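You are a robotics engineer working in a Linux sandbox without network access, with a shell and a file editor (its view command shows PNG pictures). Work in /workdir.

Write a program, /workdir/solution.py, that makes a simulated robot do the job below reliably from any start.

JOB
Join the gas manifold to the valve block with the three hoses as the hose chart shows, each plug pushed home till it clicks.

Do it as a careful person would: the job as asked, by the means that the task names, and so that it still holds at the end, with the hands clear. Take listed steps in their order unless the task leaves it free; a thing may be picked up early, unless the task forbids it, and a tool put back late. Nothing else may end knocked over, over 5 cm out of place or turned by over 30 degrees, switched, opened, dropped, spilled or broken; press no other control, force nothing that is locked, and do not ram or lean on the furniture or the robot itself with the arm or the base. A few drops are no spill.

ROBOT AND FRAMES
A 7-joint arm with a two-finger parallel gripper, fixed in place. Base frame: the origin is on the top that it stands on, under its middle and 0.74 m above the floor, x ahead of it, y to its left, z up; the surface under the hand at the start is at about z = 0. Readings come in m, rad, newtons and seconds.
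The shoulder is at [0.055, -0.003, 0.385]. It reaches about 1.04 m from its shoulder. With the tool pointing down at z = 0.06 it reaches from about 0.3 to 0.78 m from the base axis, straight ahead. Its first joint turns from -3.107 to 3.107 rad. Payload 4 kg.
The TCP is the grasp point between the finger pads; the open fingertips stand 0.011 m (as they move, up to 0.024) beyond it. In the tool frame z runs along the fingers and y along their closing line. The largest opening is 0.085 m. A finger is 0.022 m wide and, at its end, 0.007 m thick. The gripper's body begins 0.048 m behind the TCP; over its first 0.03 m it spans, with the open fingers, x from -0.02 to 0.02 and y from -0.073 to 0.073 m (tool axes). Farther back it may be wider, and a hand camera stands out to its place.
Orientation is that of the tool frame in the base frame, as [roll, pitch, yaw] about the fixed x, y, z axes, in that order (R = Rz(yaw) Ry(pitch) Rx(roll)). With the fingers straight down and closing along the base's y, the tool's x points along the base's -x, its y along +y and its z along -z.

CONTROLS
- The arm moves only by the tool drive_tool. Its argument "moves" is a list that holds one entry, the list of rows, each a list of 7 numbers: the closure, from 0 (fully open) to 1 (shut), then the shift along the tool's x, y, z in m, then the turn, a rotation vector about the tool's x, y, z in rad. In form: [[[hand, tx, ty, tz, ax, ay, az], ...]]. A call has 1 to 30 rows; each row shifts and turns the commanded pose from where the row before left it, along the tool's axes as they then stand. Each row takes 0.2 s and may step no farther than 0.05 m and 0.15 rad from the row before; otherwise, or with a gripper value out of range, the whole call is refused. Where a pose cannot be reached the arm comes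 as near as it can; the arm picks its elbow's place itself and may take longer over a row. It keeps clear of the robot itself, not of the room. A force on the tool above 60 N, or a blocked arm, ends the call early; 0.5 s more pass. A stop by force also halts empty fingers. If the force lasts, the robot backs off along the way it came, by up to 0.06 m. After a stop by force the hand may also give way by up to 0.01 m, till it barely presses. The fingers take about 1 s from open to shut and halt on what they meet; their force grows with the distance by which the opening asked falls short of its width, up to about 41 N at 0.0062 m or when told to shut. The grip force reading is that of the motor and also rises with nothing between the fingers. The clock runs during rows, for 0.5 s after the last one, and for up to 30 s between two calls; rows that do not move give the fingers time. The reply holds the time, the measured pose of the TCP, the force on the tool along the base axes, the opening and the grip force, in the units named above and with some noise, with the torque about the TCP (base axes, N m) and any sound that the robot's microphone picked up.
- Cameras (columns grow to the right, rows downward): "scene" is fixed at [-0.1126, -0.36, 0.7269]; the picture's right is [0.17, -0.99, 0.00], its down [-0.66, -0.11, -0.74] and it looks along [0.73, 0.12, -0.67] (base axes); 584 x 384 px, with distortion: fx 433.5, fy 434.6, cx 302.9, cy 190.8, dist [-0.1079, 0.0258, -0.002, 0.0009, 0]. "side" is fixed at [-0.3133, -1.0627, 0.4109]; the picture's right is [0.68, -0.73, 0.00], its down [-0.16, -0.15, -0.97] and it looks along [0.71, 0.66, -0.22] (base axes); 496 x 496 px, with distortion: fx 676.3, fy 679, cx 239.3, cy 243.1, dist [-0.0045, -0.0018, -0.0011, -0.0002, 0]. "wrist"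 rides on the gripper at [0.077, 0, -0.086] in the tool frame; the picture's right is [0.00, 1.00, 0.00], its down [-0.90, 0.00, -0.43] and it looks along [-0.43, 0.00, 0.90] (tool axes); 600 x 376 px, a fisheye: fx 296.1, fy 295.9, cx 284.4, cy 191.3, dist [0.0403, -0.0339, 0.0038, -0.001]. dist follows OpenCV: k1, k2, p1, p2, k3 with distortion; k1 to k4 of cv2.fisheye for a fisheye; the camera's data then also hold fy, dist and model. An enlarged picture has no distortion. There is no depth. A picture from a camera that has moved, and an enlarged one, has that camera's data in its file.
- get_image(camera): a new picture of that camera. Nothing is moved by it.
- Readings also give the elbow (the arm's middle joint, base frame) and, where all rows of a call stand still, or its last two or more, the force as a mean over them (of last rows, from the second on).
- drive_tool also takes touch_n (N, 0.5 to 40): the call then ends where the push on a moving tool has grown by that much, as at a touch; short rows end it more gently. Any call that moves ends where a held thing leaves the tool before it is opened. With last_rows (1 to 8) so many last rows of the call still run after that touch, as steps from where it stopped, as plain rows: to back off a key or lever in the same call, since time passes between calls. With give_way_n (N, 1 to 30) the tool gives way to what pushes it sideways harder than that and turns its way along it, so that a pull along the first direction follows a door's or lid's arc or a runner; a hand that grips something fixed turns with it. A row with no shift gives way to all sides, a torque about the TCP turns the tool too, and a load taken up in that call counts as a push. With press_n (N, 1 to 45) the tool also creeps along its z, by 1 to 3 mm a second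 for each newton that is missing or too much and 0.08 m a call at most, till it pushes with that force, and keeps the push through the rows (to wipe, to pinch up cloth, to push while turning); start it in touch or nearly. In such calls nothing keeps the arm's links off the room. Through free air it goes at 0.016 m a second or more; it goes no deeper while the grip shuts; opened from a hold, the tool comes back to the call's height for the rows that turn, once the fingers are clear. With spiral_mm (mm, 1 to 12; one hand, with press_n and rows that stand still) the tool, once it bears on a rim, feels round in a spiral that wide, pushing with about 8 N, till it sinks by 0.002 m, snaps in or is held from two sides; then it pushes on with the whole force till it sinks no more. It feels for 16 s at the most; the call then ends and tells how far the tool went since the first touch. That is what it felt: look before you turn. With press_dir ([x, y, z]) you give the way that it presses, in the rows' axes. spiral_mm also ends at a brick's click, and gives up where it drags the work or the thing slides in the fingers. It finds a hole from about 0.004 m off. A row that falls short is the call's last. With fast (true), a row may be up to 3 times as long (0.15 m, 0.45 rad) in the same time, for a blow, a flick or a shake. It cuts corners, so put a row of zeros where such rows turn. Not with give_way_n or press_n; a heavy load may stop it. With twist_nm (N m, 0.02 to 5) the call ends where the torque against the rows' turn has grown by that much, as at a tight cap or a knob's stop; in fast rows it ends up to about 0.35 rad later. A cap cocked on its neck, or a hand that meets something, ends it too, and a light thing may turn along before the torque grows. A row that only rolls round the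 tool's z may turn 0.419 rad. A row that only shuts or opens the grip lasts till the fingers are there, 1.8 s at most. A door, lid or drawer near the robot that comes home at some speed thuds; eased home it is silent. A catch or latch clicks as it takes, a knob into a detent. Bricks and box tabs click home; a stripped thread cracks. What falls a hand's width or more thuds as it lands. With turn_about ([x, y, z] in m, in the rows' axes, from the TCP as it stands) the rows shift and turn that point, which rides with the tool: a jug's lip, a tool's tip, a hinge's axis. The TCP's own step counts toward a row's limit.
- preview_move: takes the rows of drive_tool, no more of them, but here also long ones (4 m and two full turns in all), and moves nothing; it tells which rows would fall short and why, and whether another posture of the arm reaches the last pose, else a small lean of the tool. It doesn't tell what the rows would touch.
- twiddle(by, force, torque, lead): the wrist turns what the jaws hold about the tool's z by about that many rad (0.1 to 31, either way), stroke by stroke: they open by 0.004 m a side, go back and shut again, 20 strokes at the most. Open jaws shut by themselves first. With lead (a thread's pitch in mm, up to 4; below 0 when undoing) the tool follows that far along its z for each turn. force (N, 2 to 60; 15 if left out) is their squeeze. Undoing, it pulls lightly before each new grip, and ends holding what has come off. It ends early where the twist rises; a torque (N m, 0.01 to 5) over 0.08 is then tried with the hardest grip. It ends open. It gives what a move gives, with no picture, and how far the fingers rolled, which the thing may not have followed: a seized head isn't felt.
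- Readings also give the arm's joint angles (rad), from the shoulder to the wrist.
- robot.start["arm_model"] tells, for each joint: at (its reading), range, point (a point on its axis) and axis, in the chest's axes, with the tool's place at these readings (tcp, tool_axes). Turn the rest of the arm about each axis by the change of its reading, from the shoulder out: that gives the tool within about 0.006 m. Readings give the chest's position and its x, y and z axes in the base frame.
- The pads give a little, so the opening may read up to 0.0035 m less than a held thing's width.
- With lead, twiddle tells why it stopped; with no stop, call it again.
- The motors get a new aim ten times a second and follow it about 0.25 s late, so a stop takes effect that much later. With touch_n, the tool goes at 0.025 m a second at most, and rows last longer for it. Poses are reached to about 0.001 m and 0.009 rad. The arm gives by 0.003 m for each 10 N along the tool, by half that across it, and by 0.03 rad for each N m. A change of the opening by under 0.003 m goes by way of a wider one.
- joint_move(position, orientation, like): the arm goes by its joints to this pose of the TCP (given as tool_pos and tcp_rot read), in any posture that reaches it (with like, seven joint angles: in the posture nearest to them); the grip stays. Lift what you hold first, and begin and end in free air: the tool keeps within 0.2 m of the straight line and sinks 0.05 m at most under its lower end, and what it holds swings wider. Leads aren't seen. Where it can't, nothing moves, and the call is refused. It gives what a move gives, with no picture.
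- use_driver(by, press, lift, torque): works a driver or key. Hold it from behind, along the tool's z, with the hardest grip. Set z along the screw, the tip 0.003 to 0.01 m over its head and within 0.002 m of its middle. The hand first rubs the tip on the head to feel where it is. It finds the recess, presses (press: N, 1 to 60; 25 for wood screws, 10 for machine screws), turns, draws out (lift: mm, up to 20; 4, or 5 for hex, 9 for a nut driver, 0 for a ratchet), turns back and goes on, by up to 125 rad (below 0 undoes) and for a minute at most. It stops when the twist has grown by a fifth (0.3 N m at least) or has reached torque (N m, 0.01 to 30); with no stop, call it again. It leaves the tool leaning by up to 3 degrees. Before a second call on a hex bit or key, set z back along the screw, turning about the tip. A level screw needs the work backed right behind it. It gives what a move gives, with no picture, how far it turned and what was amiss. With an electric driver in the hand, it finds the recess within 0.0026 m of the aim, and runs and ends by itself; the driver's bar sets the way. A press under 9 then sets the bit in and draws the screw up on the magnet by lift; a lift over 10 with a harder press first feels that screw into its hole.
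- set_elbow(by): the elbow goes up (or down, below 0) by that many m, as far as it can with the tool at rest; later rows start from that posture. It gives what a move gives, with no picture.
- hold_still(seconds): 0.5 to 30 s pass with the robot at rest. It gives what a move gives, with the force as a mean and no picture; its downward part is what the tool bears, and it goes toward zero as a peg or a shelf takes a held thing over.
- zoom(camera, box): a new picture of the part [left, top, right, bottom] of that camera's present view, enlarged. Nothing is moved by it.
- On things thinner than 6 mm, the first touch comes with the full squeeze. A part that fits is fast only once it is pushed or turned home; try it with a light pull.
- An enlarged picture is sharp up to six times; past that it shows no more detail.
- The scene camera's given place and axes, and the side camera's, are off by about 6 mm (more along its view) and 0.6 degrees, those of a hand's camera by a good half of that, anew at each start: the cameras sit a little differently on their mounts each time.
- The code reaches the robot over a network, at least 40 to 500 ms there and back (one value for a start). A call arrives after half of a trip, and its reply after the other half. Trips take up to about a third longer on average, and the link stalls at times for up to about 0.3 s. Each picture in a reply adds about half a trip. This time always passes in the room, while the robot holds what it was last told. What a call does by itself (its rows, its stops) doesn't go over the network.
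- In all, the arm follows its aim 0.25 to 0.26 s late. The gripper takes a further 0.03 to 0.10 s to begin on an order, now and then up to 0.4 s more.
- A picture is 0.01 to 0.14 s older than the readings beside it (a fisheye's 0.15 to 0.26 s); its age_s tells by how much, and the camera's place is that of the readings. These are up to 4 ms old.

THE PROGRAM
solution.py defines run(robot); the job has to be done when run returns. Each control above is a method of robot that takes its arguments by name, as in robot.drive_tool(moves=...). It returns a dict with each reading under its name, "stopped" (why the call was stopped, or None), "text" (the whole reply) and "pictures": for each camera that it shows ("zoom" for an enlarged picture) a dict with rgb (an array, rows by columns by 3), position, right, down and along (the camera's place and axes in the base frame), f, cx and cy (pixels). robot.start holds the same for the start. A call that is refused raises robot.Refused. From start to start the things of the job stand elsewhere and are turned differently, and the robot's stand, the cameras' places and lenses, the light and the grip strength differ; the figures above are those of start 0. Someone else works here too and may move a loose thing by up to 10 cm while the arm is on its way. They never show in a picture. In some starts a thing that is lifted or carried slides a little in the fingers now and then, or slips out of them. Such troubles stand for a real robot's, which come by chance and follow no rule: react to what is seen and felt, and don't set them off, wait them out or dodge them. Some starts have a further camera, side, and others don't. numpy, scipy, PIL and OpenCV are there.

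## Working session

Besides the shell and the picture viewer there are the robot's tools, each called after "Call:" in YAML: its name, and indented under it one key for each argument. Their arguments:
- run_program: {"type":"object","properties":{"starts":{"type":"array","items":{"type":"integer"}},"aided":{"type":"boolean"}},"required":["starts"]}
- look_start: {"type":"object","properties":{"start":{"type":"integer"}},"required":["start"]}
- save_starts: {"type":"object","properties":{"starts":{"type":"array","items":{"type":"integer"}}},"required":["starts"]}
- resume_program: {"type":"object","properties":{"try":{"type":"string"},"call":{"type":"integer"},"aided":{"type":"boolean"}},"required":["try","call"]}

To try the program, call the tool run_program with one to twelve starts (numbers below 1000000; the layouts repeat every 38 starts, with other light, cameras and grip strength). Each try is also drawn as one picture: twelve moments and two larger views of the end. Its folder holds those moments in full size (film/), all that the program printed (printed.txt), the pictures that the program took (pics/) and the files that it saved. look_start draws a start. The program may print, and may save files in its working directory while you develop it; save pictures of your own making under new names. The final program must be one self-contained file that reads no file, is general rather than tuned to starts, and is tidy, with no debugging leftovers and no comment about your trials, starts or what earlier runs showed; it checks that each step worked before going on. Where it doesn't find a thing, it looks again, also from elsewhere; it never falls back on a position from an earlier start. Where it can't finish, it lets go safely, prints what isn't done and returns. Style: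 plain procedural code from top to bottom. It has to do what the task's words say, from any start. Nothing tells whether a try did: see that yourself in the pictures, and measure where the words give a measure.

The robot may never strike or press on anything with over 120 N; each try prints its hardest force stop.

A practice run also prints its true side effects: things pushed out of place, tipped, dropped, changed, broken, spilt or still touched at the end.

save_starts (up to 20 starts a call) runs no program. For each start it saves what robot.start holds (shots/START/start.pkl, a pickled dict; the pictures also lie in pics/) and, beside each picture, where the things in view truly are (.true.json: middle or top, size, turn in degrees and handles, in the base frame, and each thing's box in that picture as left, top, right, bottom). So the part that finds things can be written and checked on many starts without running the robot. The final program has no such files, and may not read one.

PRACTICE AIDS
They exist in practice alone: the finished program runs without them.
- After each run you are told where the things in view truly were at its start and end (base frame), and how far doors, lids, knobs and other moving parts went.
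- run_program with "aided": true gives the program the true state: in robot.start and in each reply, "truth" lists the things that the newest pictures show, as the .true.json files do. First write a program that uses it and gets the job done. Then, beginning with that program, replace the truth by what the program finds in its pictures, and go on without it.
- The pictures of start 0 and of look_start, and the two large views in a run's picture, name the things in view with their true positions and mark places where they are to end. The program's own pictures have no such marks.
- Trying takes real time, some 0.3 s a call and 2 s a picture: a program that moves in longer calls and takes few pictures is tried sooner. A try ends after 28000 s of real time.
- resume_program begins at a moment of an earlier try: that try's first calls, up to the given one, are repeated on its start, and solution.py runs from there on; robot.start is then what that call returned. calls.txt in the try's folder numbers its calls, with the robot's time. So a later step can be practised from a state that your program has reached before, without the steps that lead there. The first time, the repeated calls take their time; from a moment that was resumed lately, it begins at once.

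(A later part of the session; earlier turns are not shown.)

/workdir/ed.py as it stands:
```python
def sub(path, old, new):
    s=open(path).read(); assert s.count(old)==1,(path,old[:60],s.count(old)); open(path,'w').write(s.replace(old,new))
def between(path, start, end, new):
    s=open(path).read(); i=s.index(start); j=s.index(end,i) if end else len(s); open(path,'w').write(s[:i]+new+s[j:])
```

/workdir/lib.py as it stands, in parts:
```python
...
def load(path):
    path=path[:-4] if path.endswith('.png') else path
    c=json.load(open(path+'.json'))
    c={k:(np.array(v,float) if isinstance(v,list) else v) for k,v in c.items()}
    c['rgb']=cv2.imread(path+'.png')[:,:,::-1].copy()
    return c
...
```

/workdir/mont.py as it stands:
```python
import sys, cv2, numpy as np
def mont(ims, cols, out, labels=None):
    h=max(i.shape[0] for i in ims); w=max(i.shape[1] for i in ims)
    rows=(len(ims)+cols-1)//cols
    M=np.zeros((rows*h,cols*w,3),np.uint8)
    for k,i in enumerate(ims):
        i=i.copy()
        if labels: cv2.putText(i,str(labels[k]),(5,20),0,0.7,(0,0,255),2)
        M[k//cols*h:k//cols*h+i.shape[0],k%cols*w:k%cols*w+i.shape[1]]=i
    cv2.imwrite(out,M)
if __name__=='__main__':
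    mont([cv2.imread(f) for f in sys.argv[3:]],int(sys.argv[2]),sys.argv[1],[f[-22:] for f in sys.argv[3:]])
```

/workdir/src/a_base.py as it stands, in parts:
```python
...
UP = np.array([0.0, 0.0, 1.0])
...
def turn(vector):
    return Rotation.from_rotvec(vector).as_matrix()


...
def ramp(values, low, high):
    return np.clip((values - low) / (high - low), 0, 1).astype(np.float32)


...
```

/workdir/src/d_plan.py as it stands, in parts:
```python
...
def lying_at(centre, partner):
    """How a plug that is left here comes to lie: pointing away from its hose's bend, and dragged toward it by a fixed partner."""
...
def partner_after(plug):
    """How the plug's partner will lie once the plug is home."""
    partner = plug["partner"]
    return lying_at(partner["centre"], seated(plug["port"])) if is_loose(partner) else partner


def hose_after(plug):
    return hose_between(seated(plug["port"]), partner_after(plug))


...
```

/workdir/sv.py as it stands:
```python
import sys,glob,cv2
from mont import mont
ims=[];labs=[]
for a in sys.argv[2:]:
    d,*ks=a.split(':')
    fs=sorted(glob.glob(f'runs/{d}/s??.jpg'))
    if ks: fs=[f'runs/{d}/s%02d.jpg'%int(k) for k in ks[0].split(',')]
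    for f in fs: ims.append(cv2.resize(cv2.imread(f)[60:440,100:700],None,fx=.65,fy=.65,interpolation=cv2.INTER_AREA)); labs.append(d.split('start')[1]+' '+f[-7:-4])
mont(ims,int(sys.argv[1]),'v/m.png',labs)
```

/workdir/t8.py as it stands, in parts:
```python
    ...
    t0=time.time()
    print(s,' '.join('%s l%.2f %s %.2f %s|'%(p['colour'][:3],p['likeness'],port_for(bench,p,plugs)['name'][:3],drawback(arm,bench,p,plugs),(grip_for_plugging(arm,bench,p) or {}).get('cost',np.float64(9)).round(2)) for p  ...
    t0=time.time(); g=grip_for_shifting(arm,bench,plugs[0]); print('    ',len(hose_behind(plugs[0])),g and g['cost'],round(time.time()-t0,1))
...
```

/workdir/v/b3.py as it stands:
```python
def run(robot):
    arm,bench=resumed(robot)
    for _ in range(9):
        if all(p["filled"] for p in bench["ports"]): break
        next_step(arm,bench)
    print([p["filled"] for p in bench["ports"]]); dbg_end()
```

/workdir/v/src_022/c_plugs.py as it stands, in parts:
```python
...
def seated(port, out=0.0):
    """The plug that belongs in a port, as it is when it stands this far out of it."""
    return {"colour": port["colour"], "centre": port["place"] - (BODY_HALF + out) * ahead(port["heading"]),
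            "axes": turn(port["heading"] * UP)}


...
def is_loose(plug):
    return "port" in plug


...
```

View /workdir/v/m.png

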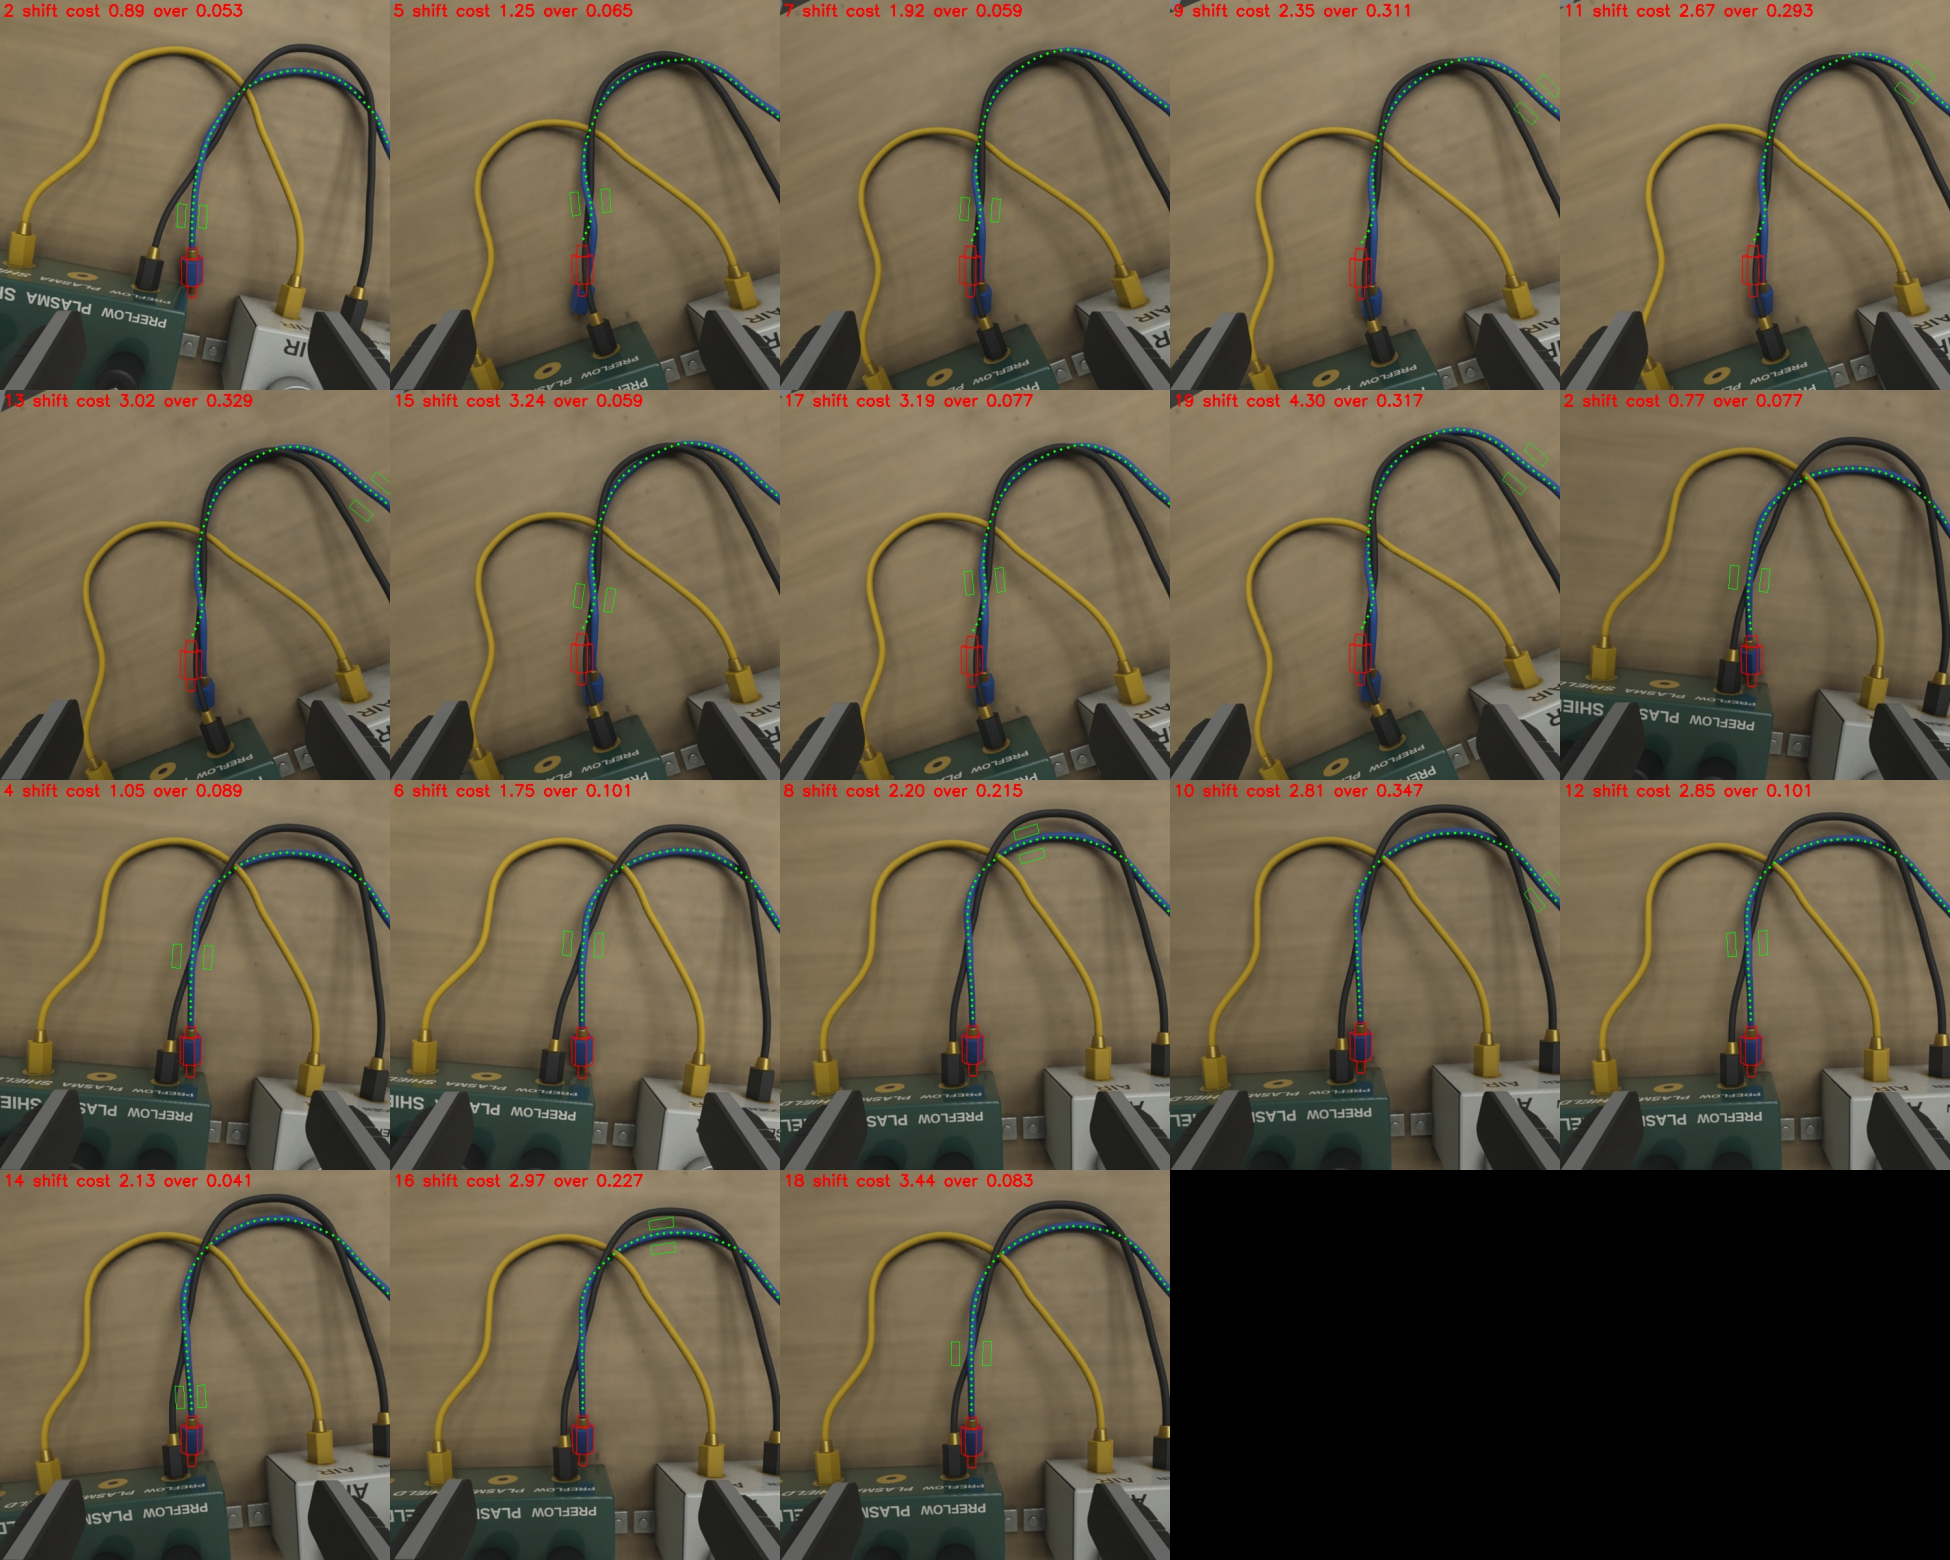

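```bash
cd /workdir && cat > t19.py <<'E'
import glob,re,pickle,numpy as np
from dev import *
PU={'OXYGEN':-.1725,'NITROGEN':-.1175,'AIR':-.0625,'PREFLOW':.0625,'PLASMA':.1175,'SHIELD':.1725}
rows=[]
for d in sorted(glob.glob('runs/01[018]_*')+glob.glob('runs/02[02]_*')+glob.glob('runs/02[7-9]_*')+glob.glob('runs/0[3-9]*')):
    try: L=[l.split() for l in open(d+'/log.txt')]
    except: continue
    last=None; acts=[]; done=[]
    for w in L:
        l=' '.join(w)
        if len(w)>1 and w[1]=='survey':
            P=[(m[0],float(m[1]),float(m[2])) for m in re.findall(r'(\w{3})\((\S+) (\S+)\) l',l)]
            if last is not None and len(acts)==1 and acts[0][0]=='take':
                _,c,port,u,v,h=acts[0]
                b=[p for p in last if p[0]==c]; a=[p for p in P if p[0]==c]
                if len(b)==2 and len(a)==1:
                    par=max(b,key=lambda p:np.hypot(p[1]-u,p[2]-v))
                    rows.append((d[5:],c,port,u,v,h,par[1],par[2],a[0][1],a[0][2],tuple(done)))
            for a in acts:
                if a[0]=='take': done.append(a[2])
            last=P; acts=[]
        elif len(w)>1 and w[1]=='take':
            m=re.search(r'uv\((\S+) (\S+)\) h(\S+)',l); acts.append(('take',w[2][:3],w[4],float(m[1]),float(m[2]),float(m[3])))
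        elif len(w)>1 and w[1] in('shift','park','failed:'): acts.append((w[1],))
pickle.dump(rows,open('v/partner.pkl','wb'))
def W(u,v): return np.array([-v,-u,0.0])
for port in PU:
    print(port)
    for r in sorted([r for r in rows if r[2]==port],key=lambda r:r[3]):
        s={'centre':W(PU[port],0.013),'axes':np.eye(3)}
        p=lying_at(W(r[6],r[7]),s)['centre']
        print('  plug(%5.2f %.2f h%3.0f) partner(%5.2f %.2f) -> (%5.2f %.2f) moved(%5.2f %5.2f) err(%5.2f %5.2f)'%(*r[3:10],r[8]-r[6],r[9]-r[7],r[8]+p[1],r[9]+p[0]))
E
python3 t19.py | awk 'NR%1==0' | head -150
```

```text
OXYGEN
  plug(-0.20 0.07 h 60) partner( 0.18 0.03) -> ( 0.11 0.06) moved(-0.07  0.03) err( 0.01 -0.04)
  plug(-0.19 0.07 h 18) partner( 0.13 0.20) -> ( 0.13 0.20) moved( 0.00  0.00) err( 0.00  0.00)
  plug(-0.19 0.09 h 60) partner( 0.20 0.07) -> ( 0.15 0.08) moved(-0.05  0.01) err( 0.03 -0.04)
  plug(-0.18 0.08 h 29) partner( 0.13 0.17) -> ( 0.13 0.17) moved( 0.00  0.00) err( 0.00  0.00)
  plug(-0.18 0.09 h 52) partner( 0.18 0.04) -> ( 0.12 0.06) moved(-0.06  0.02) err( 0.02 -0.04)
  plug(-0.01 0.07 h 25) partner( 0.26 0.02) -> ( 0.14 0.06) moved(-0.12  0.04) err( 0.02 -0.06)
  plug(-0.00 0.07 h 26) partner( 0.24 0.05) -> ( 0.12 0.06) moved(-0.12  0.01) err(-0.00 -0.07)
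  plug( 0.00 0.08 h 12) partner( 0.24 0.15) -> ( 0.17 0.16) moved(-0.07  0.01) err( 0.02 -0.02)
  plug( 0.11 0.16 h 16) partner( 0.20 0.13) -> ( 0.11 0.14) moved(-0.09  0.01) err(-0.03 -0.02)
  plug( 0.11 0.15 h  6) partner( 0.21 0.14) -> ( 0.10 0.08) moved(-0.11 -0.06) err(-0.04 -0.09)
  plug( 0.11 0.11 h-18) partner( 0.23 0.16) -> ( 0.17 0.16) moved(-0.06  0.00) err( 0.02 -0.03)
  plug( 0.11 0.15 h-19) partner( 0.21 0.18) -> ( 0.14 0.18) moved(-0.07  0.00) err(-0.01 -0.02)
  plug( 0.11 0.15 h-19) partner( 0.21 0.18) -> ( 0.14 0.18) moved(-0.07  0.00) err(-0.01 -0.02)
  plug( 0.11 0.17 h 13) partner( 0.21 0.14) -> ( 0.12 0.15) moved(-0.09  0.01) err(-0.02 -0.02)
  plug( 0.12 0.06 h-27) partner( 0.22 0.10) -> ( 0.04 0.08) moved(-0.18 -0.02) err(-0.09 -0.07)
  plug( 0.13 0.06 h-27) partner( 0.21 0.10) -> ( 0.08 0.07) moved(-0.13 -0.03) err(-0.05 -0.07)
  plug( 0.13 0.06 h-10) partner( 0.22 0.09) -> ( 0.12 0.12) moved(-0.10  0.03) err(-0.01 -0.02)
  plug( 0.13 0.07 h -8) partner( 0.23 0.08) -> ( 0.05 0.08) moved(-0.18  0.00) err(-0.08 -0.06)
  plug( 0.13 0.07 h -8) partner( 0.23 0.08) -> ( 0.09 0.07) moved(-0.14 -0.01) err(-0.04 -0.07)
  plug( 0.13 0.17 h  4) partner( 0.23 0.16) -> ( 0.14 0.16) moved(-0.09  0.00) err(-0.01 -0.03)
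  plug( 0.14 0.09 h-28) partner( 0.23 0.14) -> ( 0.08 0.08) moved(-0.15 -0.06) err(-0.06 -0.09)
  plug( 0.14 0.07 h-19) partner( 0.23 0.10) -> ( 0.10 0.07) moved(-0.13 -0.03) err(-0.03 -0.08)
  plug( 0.14 0.11 h -4) partner( 0.24 0.12) -> ( 0.11 0.14) moved(-0.13  0.02) err(-0.03 -0.02)
  plug( 0.14 0.12 h-11) partner( 0.24 0.14) -> ( 0.12 0.15) moved(-0.12  0.01) err(-0.02 -0.02)
  plug( 0.14 0.12 h-11) partner( 0.24 0.14) -> ( 0.12 0.15) moved(-0.12  0.01) err(-0.02 -0.02)
  plug( 0.15 0.03 h-33) partner( 0.25 0.10) -> ( 0.13 0.11) moved(-0.12  0.01) err(-0.01 -0.04)
  plug( 0.15 0.12 h  2) partner( 0.25 0.11) -> ( 0.15 0.13) moved(-0.10  0.02) err( 0.01 -0.03)
  plug( 0.15 0.16 h -8) partner( 0.25 0.18) -> ( 0.16 0.17) moved(-0.09 -0.01) err( 0.01 -0.03)
  plug( 0.16 0.14 h 21) partner( 0.25 0.10) -> ( 0.13 0.12) moved(-0.12  0.02) err(-0.01 -0.03)
  plug( 0.16 0.04 h -4) partner( 0.26 0.05) -> ( 0.12 0.11) moved(-0.14  0.06) err(-0.00 -0.02)
  plug( 0.16 0.04 h -4) partner( 0.26 0.05) -> ( 0.11 0.11) moved(-0.15  0.06) err(-0.01 -0.02)
  plug( 0.17 0.10 h 10) partner( 0.27 0.09) -> ( 0.12 0.11) moved(-0.15  0.02) err(-0.02 -0.04)
  plug( 0.17 0.09 h 20) partner( 0.26 0.06) -> ( 0.10 0.11) moved(-0.16  0.05) err(-0.03 -0.03)
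  plug( 0.17 0.14 h 12) partner( 0.27 0.12) -> ( 0.15 0.13) moved(-0.12  0.01) err( 0.01 -0.04)
  plug( 0.18 0.12 h -3) partner( 0.28 0.12) -> ( 0.18 0.14) moved(-0.10  0.02) err( 0.04 -0.03)
  plug( 0.19 0.04 h -7) partner( 0.29 0.05) -> ( 0.14 0.11) moved(-0.15  0.06) err( 0.01 -0.03)
  plug( 0.20 0.06 h -3) partner( 0.29 0.06) -> ( 0.15 0.11) moved(-0.14  0.05) err( 0.02 -0.03)
  plug( 0.20 0.06 h 30) partner( 0.29 0.01) -> ( 0.14 0.07) moved(-0.15  0.06) err( 0.02 -0.05)
NITROGEN
  plug(-0.32 -0.04 h-27) partner(-0.23 -0.00) -> (-0.16 0.05) moved( 0.07  0.05) err( 0.06  0.02)
  plug(-0.29 -0.01 h-25) partner(-0.20 0.04) -> (-0.18 0.06) moved( 0.02  0.02) err( 0.02  0.02)
  plug(-0.28 0.04 h-31) partner(-0.19 0.09) -> (-0.15 0.07) moved( 0.04 -0.02) err( 0.04 -0.02)
  plug(-0.27 0.09 h -1) partner(-0.17 0.09) -> (-0.15 0.05) moved( 0.02 -0.04) err( 0.02 -0.04)
  plug(-0.23 0.10 h-23) partner(-0.13 0.14) -> (-0.04 0.06) moved( 0.09 -0.08) err( 0.09 -0.08)
  plug(-0.22 0.15 h 32) partner(-0.01 -0.02) -> (-0.01 -0.02) moved( 0.00  0.00) err( 0.01 -0.05)
  plug(-0.20 0.13 h 31) partner(-0.17 0.09) -> (-0.16 0.07) moved( 0.01 -0.02) err( 0.01 -0.02)
  plug(-0.19 0.08 h 32) partner(-0.01 0.03) -> (-0.01 0.03) moved( 0.00  0.00) err( 0.00 -0.00)
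  plug(-0.10 0.04 h 27) partner(-0.01 -0.01) -> (-0.01 -0.01) moved( 0.00  0.00) err( 0.01 -0.04)
  plug(-0.08 0.10 h-11) partner( 0.02 0.12) -> ( 0.03 0.11) moved( 0.01 -0.01) err( 0.01 -0.01)
  plug(-0.08 0.10 h-11) partner( 0.02 0.12) -> ( 0.03 0.11) moved( 0.01 -0.01) err( 0.01 -0.01)
AIR
  plug(-0.12 0.04 h -6) partner(-0.02 0.04) -> (-0.02 0.05) moved( 0.00  0.01) err( 0.00  0.01)
  plug(-0.10 0.07 h-28) partner(-0.01 0.11) -> ( 0.04 0.07) moved( 0.05 -0.04) err( 0.05 -0.04)
  plug(-0.08 0.08 h  9) partner( 0.02 0.07) -> ( 0.03 0.05) moved( 0.01 -0.02) err( 0.01 -0.02)
  plug(-0.08 0.08 h  9) partner( 0.02 0.07) -> ( 0.03 0.05) moved( 0.01 -0.02) err( 0.01 -0.02)
  plug(-0.07 0.05 h-22) partner( 0.02 0.08) -> ( 0.03 0.07) moved( 0.01 -0.01) err( 0.01 -0.01)
  plug(-0.07 0.17 h 17) partner( 0.02 0.14) -> ( 0.07 0.09) moved( 0.05 -0.05) err( 0.05 -0.05)
  plug(-0.07 0.15 h 15) partner( 0.02 0.13) -> ( 0.06 0.05) moved( 0.04 -0.08) err( 0.04 -0.08)
  plug(-0.06 0.04 h-18) partner( 0.03 0.06) -> ( 0.03 0.06) moved( 0.00  0.00) err( 0.00  0.00)
  plug(-0.06 0.06 h 23) partner( 0.03 0.02) -> ( 0.03 0.02) moved( 0.00  0.00) err( 0.00 -0.01)
  plug(-0.06 0.09 h 22) partner( 0.07 0.07) -> ( 0.08 0.05) moved( 0.01 -0.02) err( 0.01 -0.02)
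  plug(-0.06 0.08 h-15) partner( 0.03 0.11) -> ( 0.06 0.09) moved( 0.03 -0.02) err( 0.03 -0.02)
  plug(-0.04 0.04 h-24) partner( 0.05 0.08) -> ( 0.05 0.08) moved( 0.00  0.00) err( 0.00  0.00)
  plug(-0.04 0.11 h 10) partner( 0.06 0.09) -> ( 0.07 0.08) moved( 0.01 -0.01) err( 0.01 -0.01)
  plug(-0.04 0.04 h-24) partner( 0.05 0.08) -> ( 0.05 0.08) moved( 0.00  0.00) err( 0.00  0.00)
  plug(-0.04 0.11 h 10) partner( 0.06 0.09) -> ( 0.07 0.08) moved( 0.01 -0.01) err( 0.01 -0.01)
  plug(-0.04 0.11 h -5) partner( 0.06 0.12) -> ( 0.08 0.10) moved( 0.02 -0.02) err( 0.02 -0.02)
  plug(-0.04 0.04 h-22) partner( 0.05 0.07) -> ( 0.06 0.07) moved( 0.01  0.00) err( 0.01  0.00)
  plug(-0.04 0.17 h 33) partner( 0.05 0.12) -> ( 0.08 0.06) moved( 0.03 -0.06) err( 0.03 -0.06)
  plug(-0.04 0.09 h 17) partner( 0.06 0.06) -> ( 0.07 0.05) moved( 0.01 -0.01) err( 0.01 -0.01)
  plug(-0.04 0.15 h 39) partner( 0.01 0.10) -> ( 0.02 0.04) moved( 0.01 -0.06) err( 0.01 -0.06)
  plug(-0.03 0.08 h -1) partner( 0.07 0.08) -> ( 0.08 0.07) moved( 0.01 -0.01) err( 0.01 -0.01)
  plug(-0.03 0.11 h -7) partner( 0.07 0.12) -> ( 0.08 0.11) moved( 0.01 -0.01) err( 0.01 -0.01)
  plug(-0.03 0.05 h-21) partner( 0.06 0.09) -> ( 0.07 0.08) moved( 0.01 -0.01) err( 0.01 -0.01)
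  plug(-0.03 0.11 h -7) partner( 0.07 0.12) -> ( 0.08 0.11) moved( 0.01 -0.01) err( 0.01 -0.01)
  plug(-0.02 0.07 h-23) partner( 0.07 0.11) -> ( 0.08 0.10) moved( 0.01 -0.01) err( 0.01 -0.01)
  plug(-0.02 0.12 h -8) partner( 0.08 0.14) -> ( 0.09 0.13) moved( 0.01 -0.01) err( 0.01 -0.01)
  plug(-0.02 0.12 h -8) partner( 0.08 0.14) -> ( 0.09 0.12) moved( 0.01 -0.02) err( 0.01 -0.02)
  plug( 0.00 0.08 h -2) partner( 0.10 0.08) -> ( 0.11 0.07) moved( 0.01 -0.01) err( 0.01 -0.01)
  plug( 0.00 0.03 h-18) partner( 0.10 0.06) -> ( 0.10 0.06) moved( 0.00  0.00) err( 0.00  0.00)
  plug( 0.01 0.03 h-18) partner( 0.10 0.06) -> ( 0.10 0.06) moved( 0.00  0.00) err( 0.00  0.00)
  plug( 0.01 0.04 h -3) partner( 0.11 0.05) -> ( 0.11 0.05) moved( 0.00  0.00) err( 0.00 -0.00)
  plug( 0.03 0.06 h-27) partner( 0.11 0.10) -> ( 0.12 0.09) moved( 0.01 -0.01) err( 0.01 -0.01)
  plug( 0.03 0.06 h -1) partner( 0.13 0.06) -> ( 0.13 0.05) moved( 0.00 -0.01) err( 0.00 -0.01)
PREFLOW
  plug(-0.26 0.09 h-35) partner(-0.32 0.03) -> (-0.20 0.08) moved( 0.12  0.05) err( 0.02 -0.03)
  plug(-0.22 0.03 h-23) partner(-0.31 -0.01) -> (-0.21 0.07) moved( 0.10  0.08) err(-0.01 -0.02)
  plug(-0.21 0.06 h-30) partner(-0.29 0.01) -> (-0.20 0.06) moved( 0.09  0.05) err( 0.00 -0.03)
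  plug(-0.20 0.04 h 25) partner(-0.29 0.08) -> (-0.22 0.10) moved( 0.07  0.02) err( 0.01 -0.02)
  plug(-0.19 0.10 h-39) partner(-0.27 0.04) -> (-0.23 0.05) moved( 0.04  0.01) err(-0.02 -0.05)
  plug(-0.19 0.10 h-31) partner(-0.28 0.04) -> (-0.20 0.07) moved( 0.08  0.03) err( 0.01 -0.03)
  plug(-0.17 0.08 h 22) partner(-0.26 0.12) -> (-0.22 0.12) moved( 0.04  0.00) err( 0.01 -0.01)
  plug(-0.17 0.08 h 22) partner(-0.26 0.12) -> (-0.22 0.12) moved( 0.04  0.00) err( 0.01 -0.01)
  plug(-0.17 0.04 h-21) partner(-0.26 0.00) -> (-0.19 0.05) moved( 0.07  0.05) err(-0.00 -0.03)
  plug(-0.17 0.12 h-28) partner(-0.25 0.07) -> (-0.21 0.08) moved( 0.04  0.01) err( 0.00 -0.02)
  plug(-0.17 0.09 h -1) partner(-0.27 0.09) -> (-0.21 0.10) moved( 0.06  0.01) err( 0.02 -0.02)
  plug(-0.15 0.12 h 21) partner(-0.25 0.13) -> (-0.23 0.14) moved( 0.02  0.01) err( 0.01  0.00)
  plug(-0.15 0.07 h-24) partner(-0.24 0.03) -> (-0.19 0.05) moved( 0.05  0.02) err( 0.00 -0.03)
  plug(-0.14 0.03 h  7) partner(-0.24 0.05) -> (-0.20 0.07) moved( 0.04  0.02) err(-0.00 -0.02)
  plug(-0.14 0.04 h -0) partner(-0.24 0.04) -> (-0.20 0.06) moved( 0.04  0.02) err(-0.00 -0.03)
  plug(-0.14 0.09 h-37) partner(-0.22 0.03) -> (-0.20 0.03) moved( 0.02  0.00) err(-0.02 -0.05)
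  plug(-0.14 0.13 h-40) partner(-0.22 0.07) -> (-0.22 0.05) moved( 0.00 -0.02) err(-0.02 -0.04)
  plug(-0.14 0.13 h-40) partner(-0.22 0.07) -> (-0.22 0.05) moved( 0.00 -0.02) err(-0.02 -0.04)
  plug(-0.14 0.05 h 21) partner(-0.23 0.09) -> (-0.22 0.09) moved( 0.01  0.00) err(-0.01 -0.01)
  plug(-0.13 0.11 h-33) partner(-0.21 0.05) -> (-0.20 0.05) moved( 0.01  0.00) err(-0.02 -0.03)
  plug(-0.13 0.11 h-34) partner(-0.21 0.05) -> (-0.20 0.05) moved( 0.01  0.00) err(-0.02 -0.03)
  plug(-0.13 0.09 h -2) partner(-0.23 0.09) -> (-0.21 0.09) moved( 0.02  0.00) err( 0.00 -0.01)
  plug(-0.12 0.14 h -9) partner(-0.22 0.12) -> (-0.21 0.11) moved( 0.01 -0.01) err( 0.01 -0.01)
  plug(-0.12 0.08 h 18) partner(-0.21 0.11) -> (-0.21 0.11) moved( 0.00  0.00) err( 0.00  0.00)
  plug(-0.12 0.08 h 20) partner(-0.21 0.11) -> (-0.21 0.11) moved( 0.00  0.00) err( 0.00  0.00)
  plug(-0.12 0.08 h 18) partner(-0.21 0.11) -> (-0.21 0.11) moved( 0.00  0.00) err( 0.00  0.00)
  plug(-0.11 0.12 h-13) partner(-0.21 0.09) -> (-0.21 0.08) moved( 0.00 -0.01) err(-0.01 -0.02)
  plug(-0.11 0.10 h  7) partner(-0.21 0.12) -> (-0.20 0.12) moved( 0.01  0.00) err( 0.01  0.00)
  plug(-0.11 0.09 h -3) partner(-0.19 0.10) -> (-0.19 0.10) moved( 0.00  0.00) err( 0.00  0.00)
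  plug(-0.10 0.07 h -4) partner(-0.20 0.06) -> (-0.20 0.06) moved( 0.00  0.00) err(-0.02 -0.02)
  plug(-0.10 0.07 h -4) partner(-0.20 0.06) -> (-0.18 0.08) moved( 0.02  0.02) err( 0.00 -0.00)
  plug(-0.10 0.10 h-33) partner(-0.18 0.05) -> (-0.18 0.05) moved( 0.00  0.00) err(-0.02 -0.02)
  plug(-0.10 0.10 h-32) partner(-0.18 0.05) -> (-0.18 0.05) moved( 0.00  0.00) err(-0.02 -0.02)
  plug(-0.10 0.07 h 24) partner(-0.18 0.11) -> (-0.18 0.11) moved( 0.00  0.00) err( 0.00  0.00)
  plug(-0.09 0.08 h  4) partner(-0.19 0.09) -> (-0.19 0.09) moved( 0.00  0.00) err(-0.00 -0.00)
  plug(-0.09 0.10 h 11) partner(-0.19 0.12) -> (-0.19 0.11) moved( 0.00 -0.01) err( 0.00 -0.01)
  plug(-0.08 0.04 h 23) partner(-0.17 0.08) -> (-0.18 0.06) moved(-0.01 -0.02) err(-0.01 -0.02)
  plug(-0.08 0.04 h 23) partner(-0.17 0.08) -> (-0.17 0.08) moved( 0.00  0.00) err( 0.00  0.00)
PLASMA
  plug( 0.09 0.15 h 17) partner( 0.02 0.18) -> (-0.03 0.14) moved(-0.05 -0.04) err(-0.05 -0.04)
  plug( 0.11 0.12 h-14) partner( 0.02 0.10) -> ( 0.01 0.06) moved(-0.01 -0.04) err(-0.01 -0.04)
  plug( 0.12 0.10 h 12) partner( 0.02 0.12) -> (-0.01 0.09) moved(-0.03 -0.03) err(-0.03 -0.03)
  plug( 0.12 0.18 h 26) partner( 0.03 0.23) -> (-0.01 0.24) moved(-0.04  0.01) err(-0.04  0.01)
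  plug( 0.12 0.17 h 15) partner( 0.01 0.20) -> ( 0.00 0.20) moved(-0.01  0.00) err(-0.01  0.00)
  plug( 0.13 0.15 h  5) partner(-0.04 0.19) -> (-0.05 0.19) moved(-0.01  0.00) err(-0.01  0.00)
  plug( 0.13 0.15 h  4) partner(-0.04 0.19) -> (-0.05 0.19) moved(-0.01  0.00) err(-0.01  0.00)
  plug( 0.16 0.11 h -9) partner( 0.01 0.09) -> (-0.00 0.08) moved(-0.01 -0.01) err(-0.01 -0.01)
  plug( 0.17 0.10 h-16) partner( 0.01 0.07) -> ( 0.00 0.06) moved(-0.01 -0.01) err(-0.01 -0.01)
  plug( 0.21 0.15 h  8) partner( 0.11 0.15) -> ( 0.01 0.11) moved(-0.10 -0.04) err(-0.10 -0.04)
  plug( 0.21 0.08 h -7) partner( 0.15 0.05) -> ( 0.15 0.05) moved( 0.00  0.00) err( 0.00  0.00)
  plug( 0.24 0.04 h-17) partner( 0.00 0.09) -> (-0.01 0.08) moved(-0.01 -0.01) err(-0.01 -0.01)
SHIELD
  plug(-0.07 0.14 h 26) partner(-0.11 0.16) -> (-0.14 0.13) moved(-0.03 -0.03) err(-0.03 -0.03)
  plug(-0.06 0.19 h-14) partner(-0.17 0.16) -> (-0.16 0.16) moved( 0.01  0.00) err(-0.02 -0.01)
  plug(-0.06 0.19 h-14) partner(-0.17 0.16) -> (-0.17 0.17) moved( 0.00  0.01) err(-0.03 -0.00)
  plug(-0.06 0.04 h 28) partner(-0.15 0.08) -> (-0.10 0.03) moved( 0.05 -0.05) err( 0.01 -0.08)
  plug(-0.06 0.13 h 24) partner(-0.15 0.17) -> (-0.12 0.17) moved( 0.03  0.00) err( 0.02 -0.00)
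  plug(-0.05 0.04 h-21) partner(-0.29 0.09) -> (-0.21 0.12) moved( 0.08  0.03) err(-0.07 -0.04)
  plug(-0.05 0.19 h-11) partner(-0.15 0.17) -> (-0.10 0.16) moved( 0.05 -0.01) err( 0.04 -0.01)
  plug(-0.05 0.07 h-14) partner(-0.15 0.05) -> (-0.12 0.05) moved( 0.03  0.00) err(-0.02 -0.05)
  plug(-0.05 0.07 h -9) partner(-0.23 0.12) -> (-0.06 0.10) moved( 0.17 -0.02) err( 0.08 -0.06)
  plug( 0.02 0.13 h 15) partner(-0.07 0.15) -> (-0.07 0.15) moved( 0.00  0.00) err( 0.00  0.00)
  plug( 0.08 0.08 h 12) partner(-0.01 0.10) -> (-0.02 0.10) moved(-0.01  0.00) err(-0.01  0.00)
  plug( 0.09 0.04 h 30) partner(-0.00 0.09) -> (-0.00 0.09) moved( 0.00  0.00) err( 0.00  0.00)
```

```bash
cd /workdir && cat > t20.py <<'E'
import pickle,numpy as np
from scipy.optimize import least_squares
PU={'OXYGEN':-.1725,'NITROGEN':-.1175,'AIR':-.0625,'PREFLOW':.0625,'PLASMA':.1175,'SHIELD':.1725}
R=pickle.load(open('v/partner.pkl','rb'))
pu=np.array([PU[r[2]] for r in R]); A=np.array([r[3:10] for r in R]); plug=A[:,:2]; par=A[:,3:5]; fin=A[:,5:7]
def model(x,push=True):
    d0,k,rad,share,cap,th,gain,side=x
    lat=par[:,0]-pu
    adv=np.maximum(0,plug[:,1]-th)*gain*np.clip((0.2-abs(plug[:,0]-pu))/0.1,0,1)*np.clip((0.2-np.hypot(*(plug-par).T))/0.05,0,1)*push
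    p=par+np.c_[side*np.sign(par[:,0]-plug[:,0])*adv,-adv]
    lat=p[:,0]-pu
    bend=np.c_[pu+np.clip(share*lat,-cap,cap),0.013+d0-k*abs(lat)]
    d=np.hypot(*(p-bend).T)
    return p-(p-bend)/d[:,None]*np.maximum(0,d-rad)[:,None]
def show(x,push=True):
    e=np.hypot(*(model(x,push)-fin).T); print(np.round(x,3),'mean %.4f p90 %.3f'%(e.mean(),np.percentile(e,90)),{p:round(e[[r[2]==p for r in R]].mean(),3) for p in PU})
x0=[.24,0,.23,.35,.1,.07,.7,.7]
show(x0,False); show(x0)
f=least_squares(lambda x:(model(x)-fin).ravel(),[.24,.1,.23,.35,.1,.07,.7,.7],loss='soft_l1',f_scale=0.01); show(f.x)
for x in ([.25,.2,.225,.35,.1,.06,.5,.7],[.24,.15,.23,.35,.1,.06,.5,.7],[.24,.15,.23,.35,.1,.06,.6,.6],[.25,.18,.23,.35,1,.06,.5,.7],[.25,.18,.23,.3,1,.06,.5,.7]): show(x)
E
python3 t20.py 2>&1 | sed 's/np.float64//g'
```

```text
[0.24 0.   0.23 0.35 0.1  0.07 0.7  0.7 ] mean 0.0313 p90 0.067 {'OXYGEN': (0.047), 'NITROGEN': (0.041), 'AIR': (0.022), 'PREFLOW': (0.021), 'PLASMA': (0.031), 'SHIELD': (0.033)}
[0.24 0.   0.23 0.35 0.1  0.07 0.7  0.7 ] mean 0.0300 p90 0.064 {'OXYGEN': (0.047), 'NITROGEN': (0.039), 'AIR': (0.014), 'PREFLOW': (0.021), 'PLASMA': (0.035), 'SHIELD': (0.033)}
[0.206 0.133 0.263 4.714 0.036 0.039 0.268 0.762] mean 0.0206 p90 0.050 {'OXYGEN': (0.029), 'NITROGEN': (0.03), 'AIR': (0.012), 'PREFLOW': (0.011), 'PLASMA': (0.026), 'SHIELD': (0.029)}
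[0.25  0.2   0.225 0.35  0.1   0.06  0.5   0.7  ] mean 0.0233 p90 0.061 {'OXYGEN': (0.032), 'NITROGEN': (0.037), 'AIR': (0.012), 'PREFLOW': (0.015), 'PLASMA': (0.031), 'SHIELD': (0.029)}
[0.24 0.15 0.23 0.35 0.1  0.06 0.5  0.7 ] mean 0.0237 p90 0.060 {'OXYGEN': (0.034), 'NITROGEN': (0.036), 'AIR': (0.012), 'PREFLOW': (0.016), 'PLASMA': (0.031), 'SHIELD': (0.028)}
[0.24 0.15 0.23 0.35 0.1  0.06 0.6  0.6 ] mean 0.0243 p90 0.060 {'OXYGEN': (0.034), 'NITROGEN': (0.037), 'AIR': (0.013), 'PREFLOW': (0.016), 'PLASMA': (0.034), 'SHIELD': (0.029)}
[0.25 0.18 0.23 0.35 1.   0.06 0.5  0.7 ] mean 0.0322 p90 0.074 {'OXYGEN': (0.064), 'NITROGEN': (0.036), 'AIR': (0.012), 'PREFLOW': (0.02), 'PLASMA': (0.031), 'SHIELD': (0.027)}
[0.25 0.18 0.23 0.3  1.   0.06 0.5  0.7 ] mean 0.0274 p90 0.064 {'OXYGEN': (0.048), 'NITROGEN': (0.037), 'AIR': (0.012), 'PREFLOW': (0.017), 'PLASMA': (0.031), 'SHIELD': (0.027)}
```

```bash
cd /workdir && sed -e 's/0.013+d0-k\*abs(lat)\]/0.013+d0+0*lat]/' -e 's/np.maximum(0,d-rad)/np.maximum(0,d-rad-k*abs(lat))/' t20.py | sed '$d' > /tmp/t.py; echo 'for x in ([.24,.07,.23,.35,.1,.06,.5,.7],[.24,.05,.23,.35,.1,.06,.5,.7],[.24,0,.25,.35,.1,.06,.5,.7],[.24,0,.245,.35,.1,.06,.5,.7],[.22,0,.235,.35,.1,.06,.5,.7],[.22,0,.23,.3,.08,.06,.5,.7],[.21,0,.24,.3,.07,.06,.5,.7]): show(x)' >> /tmp/t.py; python3 /tmp/t.py | sed 's/np.float64//g' | tail -8
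```

```text
[0.153 0.141 0.219 0.158 0.028 0.038 0.267 0.77 ] mean 0.0202 p90 0.049 {'OXYGEN': (0.029), 'NITROGEN': (0.03), 'AIR': (0.012), 'PREFLOW': (0.011), 'PLASMA': (0.026), 'SHIELD': (0.028)}
[0.24 0.07 0.23 0.35 0.1  0.06 0.5  0.7 ] mean 0.0278 p90 0.058 {'OXYGEN': (0.048), 'NITROGEN': (0.037), 'AIR': (0.012), 'PREFLOW': (0.018), 'PLASMA': (0.031), 'SHIELD': (0.029)}
[0.24 0.05 0.23 0.35 0.1  0.06 0.5  0.7 ] mean 0.0275 p90 0.060 {'OXYGEN': (0.046), 'NITROGEN': (0.037), 'AIR': (0.012), 'PREFLOW': (0.018), 'PLASMA': (0.031), 'SHIELD': (0.03)}
[0.24 0.   0.25 0.35 0.1  0.06 0.5  0.7 ] mean 0.0271 p90 0.061 {'OXYGEN': (0.046), 'NITROGEN': (0.035), 'AIR': (0.012), 'PREFLOW': (0.017), 'PLASMA': (0.031), 'SHIELD': (0.03)}
[0.24  0.    0.245 0.35  0.1   0.06  0.5   0.7  ] mean 0.0273 p90 0.061 {'OXYGEN': (0.045), 'NITROGEN': (0.036), 'AIR': (0.012), 'PREFLOW': (0.018), 'PLASMA': (0.031), 'SHIELD': (0.031)}
[0.22  0.    0.235 0.35  0.1   0.06  0.5   0.7  ] mean 0.0255 p90 0.061 {'OXYGEN': (0.041), 'NITROGEN': (0.035), 'AIR': (0.012), 'PREFLOW': (0.016), 'PLASMA': (0.031), 'SHIELD': (0.03)}
[0.22 0.   0.23 0.3  0.08 0.06 0.5  0.7 ] mean 0.0273 p90 0.064 {'OXYGEN': (0.043), 'NITROGEN': (0.035), 'AIR': (0.012), 'PREFLOW': (0.019), 'PLASMA': (0.031), 'SHIELD': (0.033)}
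[0.21 0.   0.24 0.3  0.07 0.06 0.5  0.7 ] mean 0.0246 p90 0.061 {'OXYGEN': (0.038), 'NITROGEN': (0.033), 'AIR': (0.012), 'PREFLOW': (0.015), 'PLASMA': (0.031), 'SHIELD': (0.032)}
```

```bash
cd /workdir && python3 - <<'E'
from ed import *
P='src/d_plan.py'
between(P,'def partner_after(','def hose_after(','''def partner_after(plug):
    """How the plug's partner will lie once the plug is home; a hose in a narrow bend pushes it ahead and aside."""
    partner, port = plug["partner"], plug["port"]
    if not is_loose(partner):
        return partner
    axes = turn(port["heading"] * UP)
    way, spread = (port["place"] - plug["centre"]) @ axes, (partner["centre"] - plug["centre"]) @ axes
    pushed = 0.5 * max(0, way[0] - 0.06) * ramp(abs(way[1]), 0.2, 0.1) * ramp(np.linalg.norm(spread), 0.2, 0.15)
    return lying_at(partner["centre"] + pushed * axes @ [1, 0.7 * np.sign(spread[1]), 0], seated(port))


''')
E
cat t17.py; grep survey runs/022_start47/log.txt | head -3 | cut -c1-250; python3 sv.py 3 022_start47:1,2,3 022_start65:1,2,3 022_start32:2,3,4
```

```text
from t16 import *
import dev,time
ims=[];labs=[]
for d in sys.argv[1:]:
    d,ks=d.split(':'); d='runs/'+d
    for k,b,a in surveys(d):
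        if str(k) not in ks: continue
        im=cv2.imread(d+'/s%02d.jpg'%k); arm=dict(a)
        cs=[(drawback(arm,b,p),p) for p in b['plugs']]; cs.sort(key=lambda e:e[0])
        if not cs: continue
        p=cs[0][1]; draw(im,b,hose_after(p),(0,255,0))
        danger=[o for o in others_than(b,p) if threat(p,o)>0.5]
        if cs[0][0]>4: danger=[p]
        txt=''
        for o in danger[:1]:
            t=time.time(); w=clear_places(b,o)[0]; t=time.time()-t
            draw(im,b,hose_between(o['partner'],w),(255,0,255)); cv2.circle(im,tuple(px(b,w['centre']).tolist()),10,(255,0,255),2); txt=' park %s c%.2f t%.1f'%(o['colour'],w['cost'],t)
        print(d[5:],k,' '.join('%s %.1f'%(p['port']['name'][:3],c) for c,p in cs),txt)
        ims.append(cv2.resize(im[60:420,60:740],None,fx=.58,fy=.58)); labs.append(d[9:]+' %d'%k)
mont(ims,5,'v/m.png',labs)
37 survey 1 (2 views) yel(-0.07 0.16) l1.00 c4.6 yel(0.02 0.13) l1.00 c2.4 bla(-0.12 0.08) l0.98 c0.9 bla(-0.21 0.11) l0.98 c5.1 blu(0.13 0.17) l1.00 c1.1 blu(0.23 0.16) l1.00 c9.2
105 survey 2 (2 views) yel(-0.07 0.16) l1.00 c0.6 yel(0.02 0.13) l1.00 c6.4 bla(-0.21 0.11) l0.94 c1.3 blu(0.13 0.17) l1.00 c1.2 blu(0.23 0.16) l1.00 c9.2
167 survey 3 (3 views) yel(0.06 0.05) l0.97 c7.5 bla(-0.20 0.11) l0.93 c1.0 blu(0.13 0.17) l1.00 c1.6 blu(0.23 0.16) l1.00 c9.2
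```

View /workdir/v/m.png

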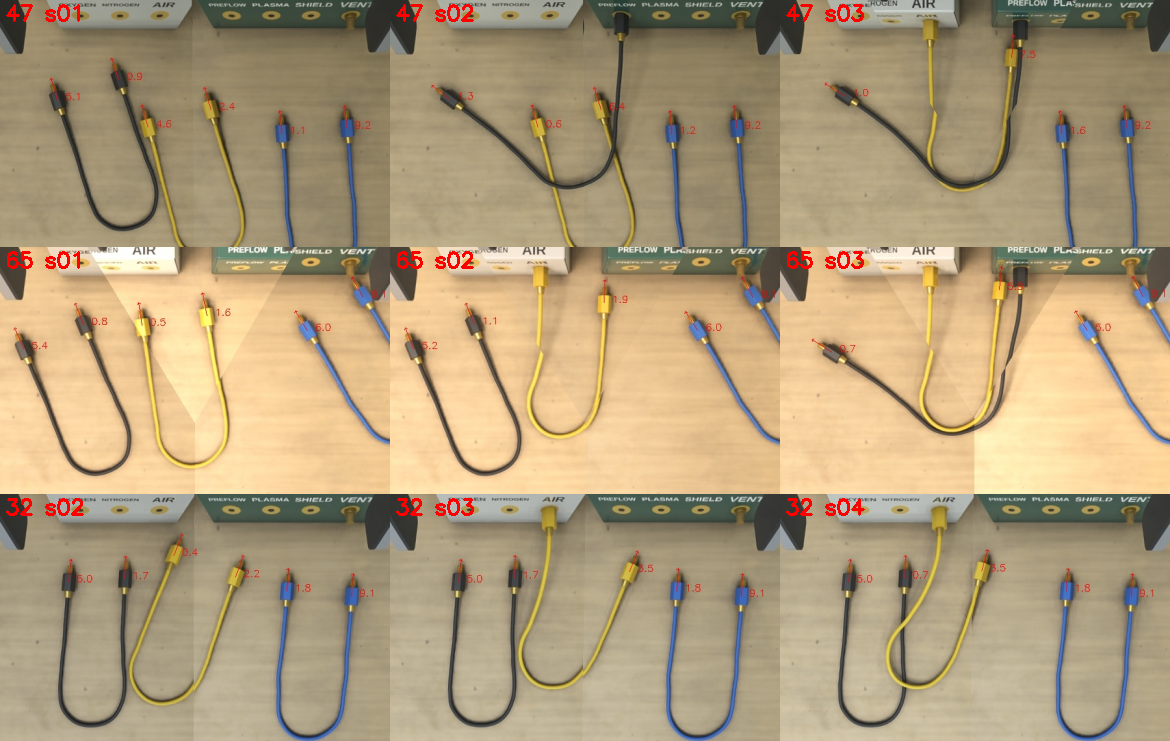

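```bash
cd /workdir && python3 - <<'E'
from ed import *
P='src/d_plan.py'
between(P,'def partner_after(','def hose_after(','''def partner_after(plug):
    """How the plug's partner will lie once the plug is home."""
    partner = plug["partner"]
    return lying_at(partner["centre"], seated(plug["port"])) if is_loose(partner) else partner


''')
E
python3 mk.py runs/022_start47 v/b3.py && echo ok
```

```text
ok
```

Call:
resume_program:
  try: "022_start47"
  call: 78

```text
start 47: the program ran to its end; ended at 719 s after 266 calls; force stops 0; side effects: none; picture: runs/027_start47/film.png
truly, at the start (base frame, m): blue hose middle [0.795, 0.338, 0.004]; blue plug middle [0.66, 0.388, 0.009], turned 50.0 degrees; blue plug middle [0.725, 0.464, 0.009], turned 50.0 degrees; black hose middle [0.523, 0.163, 0.004]; black plug middle [0.379, 0.179, 0.009], turned 63.0 degrees; black plug middle [0.424, 0.268, 0.009], turned 63.0 degrees; yellow hose middle [0.649, 0.225, 0.004]; yellow plug middle [0.507, 0.249, 0.009], turned 60.0 degrees; yellow plug middle [0.557, 0.336, 0.009], turned 60.0 degrees
truly, at the end (base frame, m): blue hose middle [0.523, 0.298, 0.031]; blue plug middle [0.337, 0.279, 0.045], turned 46.0 degrees; blue plug middle [0.541, 0.483, 0.045], turned 43.0 degrees; black hose middle [0.53, 0.287, 0.024]; black plug middle [0.376, 0.317, 0.044], turned 44.0 degrees; black plug middle [0.503, 0.444, 0.045], turned 45.0 degrees; yellow hose middle [0.546, 0.286, 0.015]; yellow plug middle [0.414, 0.356, 0.044], turned 43.0 degrees; yellow plug middle [0.516, 0.43, 0.01], turned 39.0 degrees; hose chart middle [0.209, 0.501, 0.161], turned 45.0 degrees
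[True, True, True, True, True, False]
takes 3 failed 0 parks 0 shifts 6 pushes 3 surveys 9 contorted 1 port looks 0
```

Call:
resume_program:
  try: "022_start47"
  call: 224

```text
start 47: the program ran to its end; ended at 847 s after 173 calls; force stops 0; side effects: none; picture: runs/028_start47/film.png
truly, at the start (base frame, m): blue hose middle [0.795, 0.338, 0.004]; blue plug middle [0.66, 0.388, 0.009], turned 50.0 degrees; blue plug middle [0.725, 0.464, 0.009], turned 50.0 degrees; black hose middle [0.523, 0.163, 0.004]; black plug middle [0.379, 0.179, 0.009], turned 63.0 degrees; black plug middle [0.424, 0.268, 0.009], turned 63.0 degrees; yellow hose middle [0.649, 0.225, 0.004]; yellow plug middle [0.507, 0.249, 0.009], turned 60.0 degrees; yellow plug middle [0.557, 0.336, 0.009], turned 60.0 degrees
truly, at the end (base frame, m): blue hose middle [0.534, 0.272, 0.019]; blue plug middle [0.337, 0.279, 0.045], turned 46.0 degrees; blue plug middle [0.668, 0.448, 0.012], turned -22.0 degrees; black hose middle [0.553, 0.346, 0.026]; black plug middle [0.376, 0.318, 0.045], turned 46.0 degrees; black plug middle [0.504, 0.445, 0.045], turned 46.0 degrees; yellow hose middle [0.582, 0.352, 0.02]; yellow plug middle [0.416, 0.356, 0.045], turned 46.0 degrees; yellow plug middle [0.58, 0.522, 0.045], turned 43.0 degrees; hose chart middle [0.209, 0.501, 0.161], turned 45.0 degrees
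[True, True, True, True, True, True]
takes 1 failed 0 parks 0 shifts 5 pushes 1 surveys 6 contorted 0 port looks 0
```

```bash
cd /workdir; for r in 027 028; do python3 summ.py $r; done
```

```text
027_start47 SHIFT@186:yel(0.06,0.05,-5)o0.347 f0.653 touch@212 to(-0.00,0.09,-14)c0.37 touch@217 SLIDE touch@223 bla>NIT(-0.19,0.11,52) blu>OXY(0.13,0.17,4) blu>PLA(0.13,0.15,-56) COURSE64 SHIFT@444:yel(0.06,0.06,-14)o0.365 f0.635 to(-0.00,0.09,-14)c0.36 touch@469 SLIDE touch@474 COURSE64 SHIFT@507:yel(0.06,0.06,-14)o0.347 f0.653 touch@522 NOHOSE COURSE64 SHIFT@556:yel(0.06,0.06,-17)o0.335 f0.665 touch@574 NOHOSE COURSE64 SHIFT@607:yel(0.06,0.06,-17)o0.047 f0.072 touch@628 to(-0.01,0.13,-16)c0.31 touch@632 SLIDE touch@638 SHIFT@686:yel(0.06,0.04,179)o-0.008 f0.000 cont@689 to(-0.01,0.13,-16)c0.63 touch@708 touch@710
028_start47 SHIFT@494:yel(0.06,0.04,-10)o0.365 f0.635 touch@510 NOHOSE SHIFT@544:yel(0.06,0.04,-15)o-0.000 f0.131 to(-0.00,0.09,-14)c0.20 touch@564 SHIFT@596:yel(0.06,0.04,-15)o0.233 f0.060 touch@614 to(0.16,0.12,-47)c0.24 touch@622 SLIDE touch@632 SHIFT@663:yel(0.08,0.05,-22)o0.179 f0.114 to(0.14,0.16,-55)c0.33 touch@688 SLIDE SHIFT@741:yel(0.07,0.11,-31)o0.149 f0.144 touch@761 to(-0.01,0.13,-16)c0.37 touch@768 SLIDE yel>SHI(-0.01,0.13,-22)
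```

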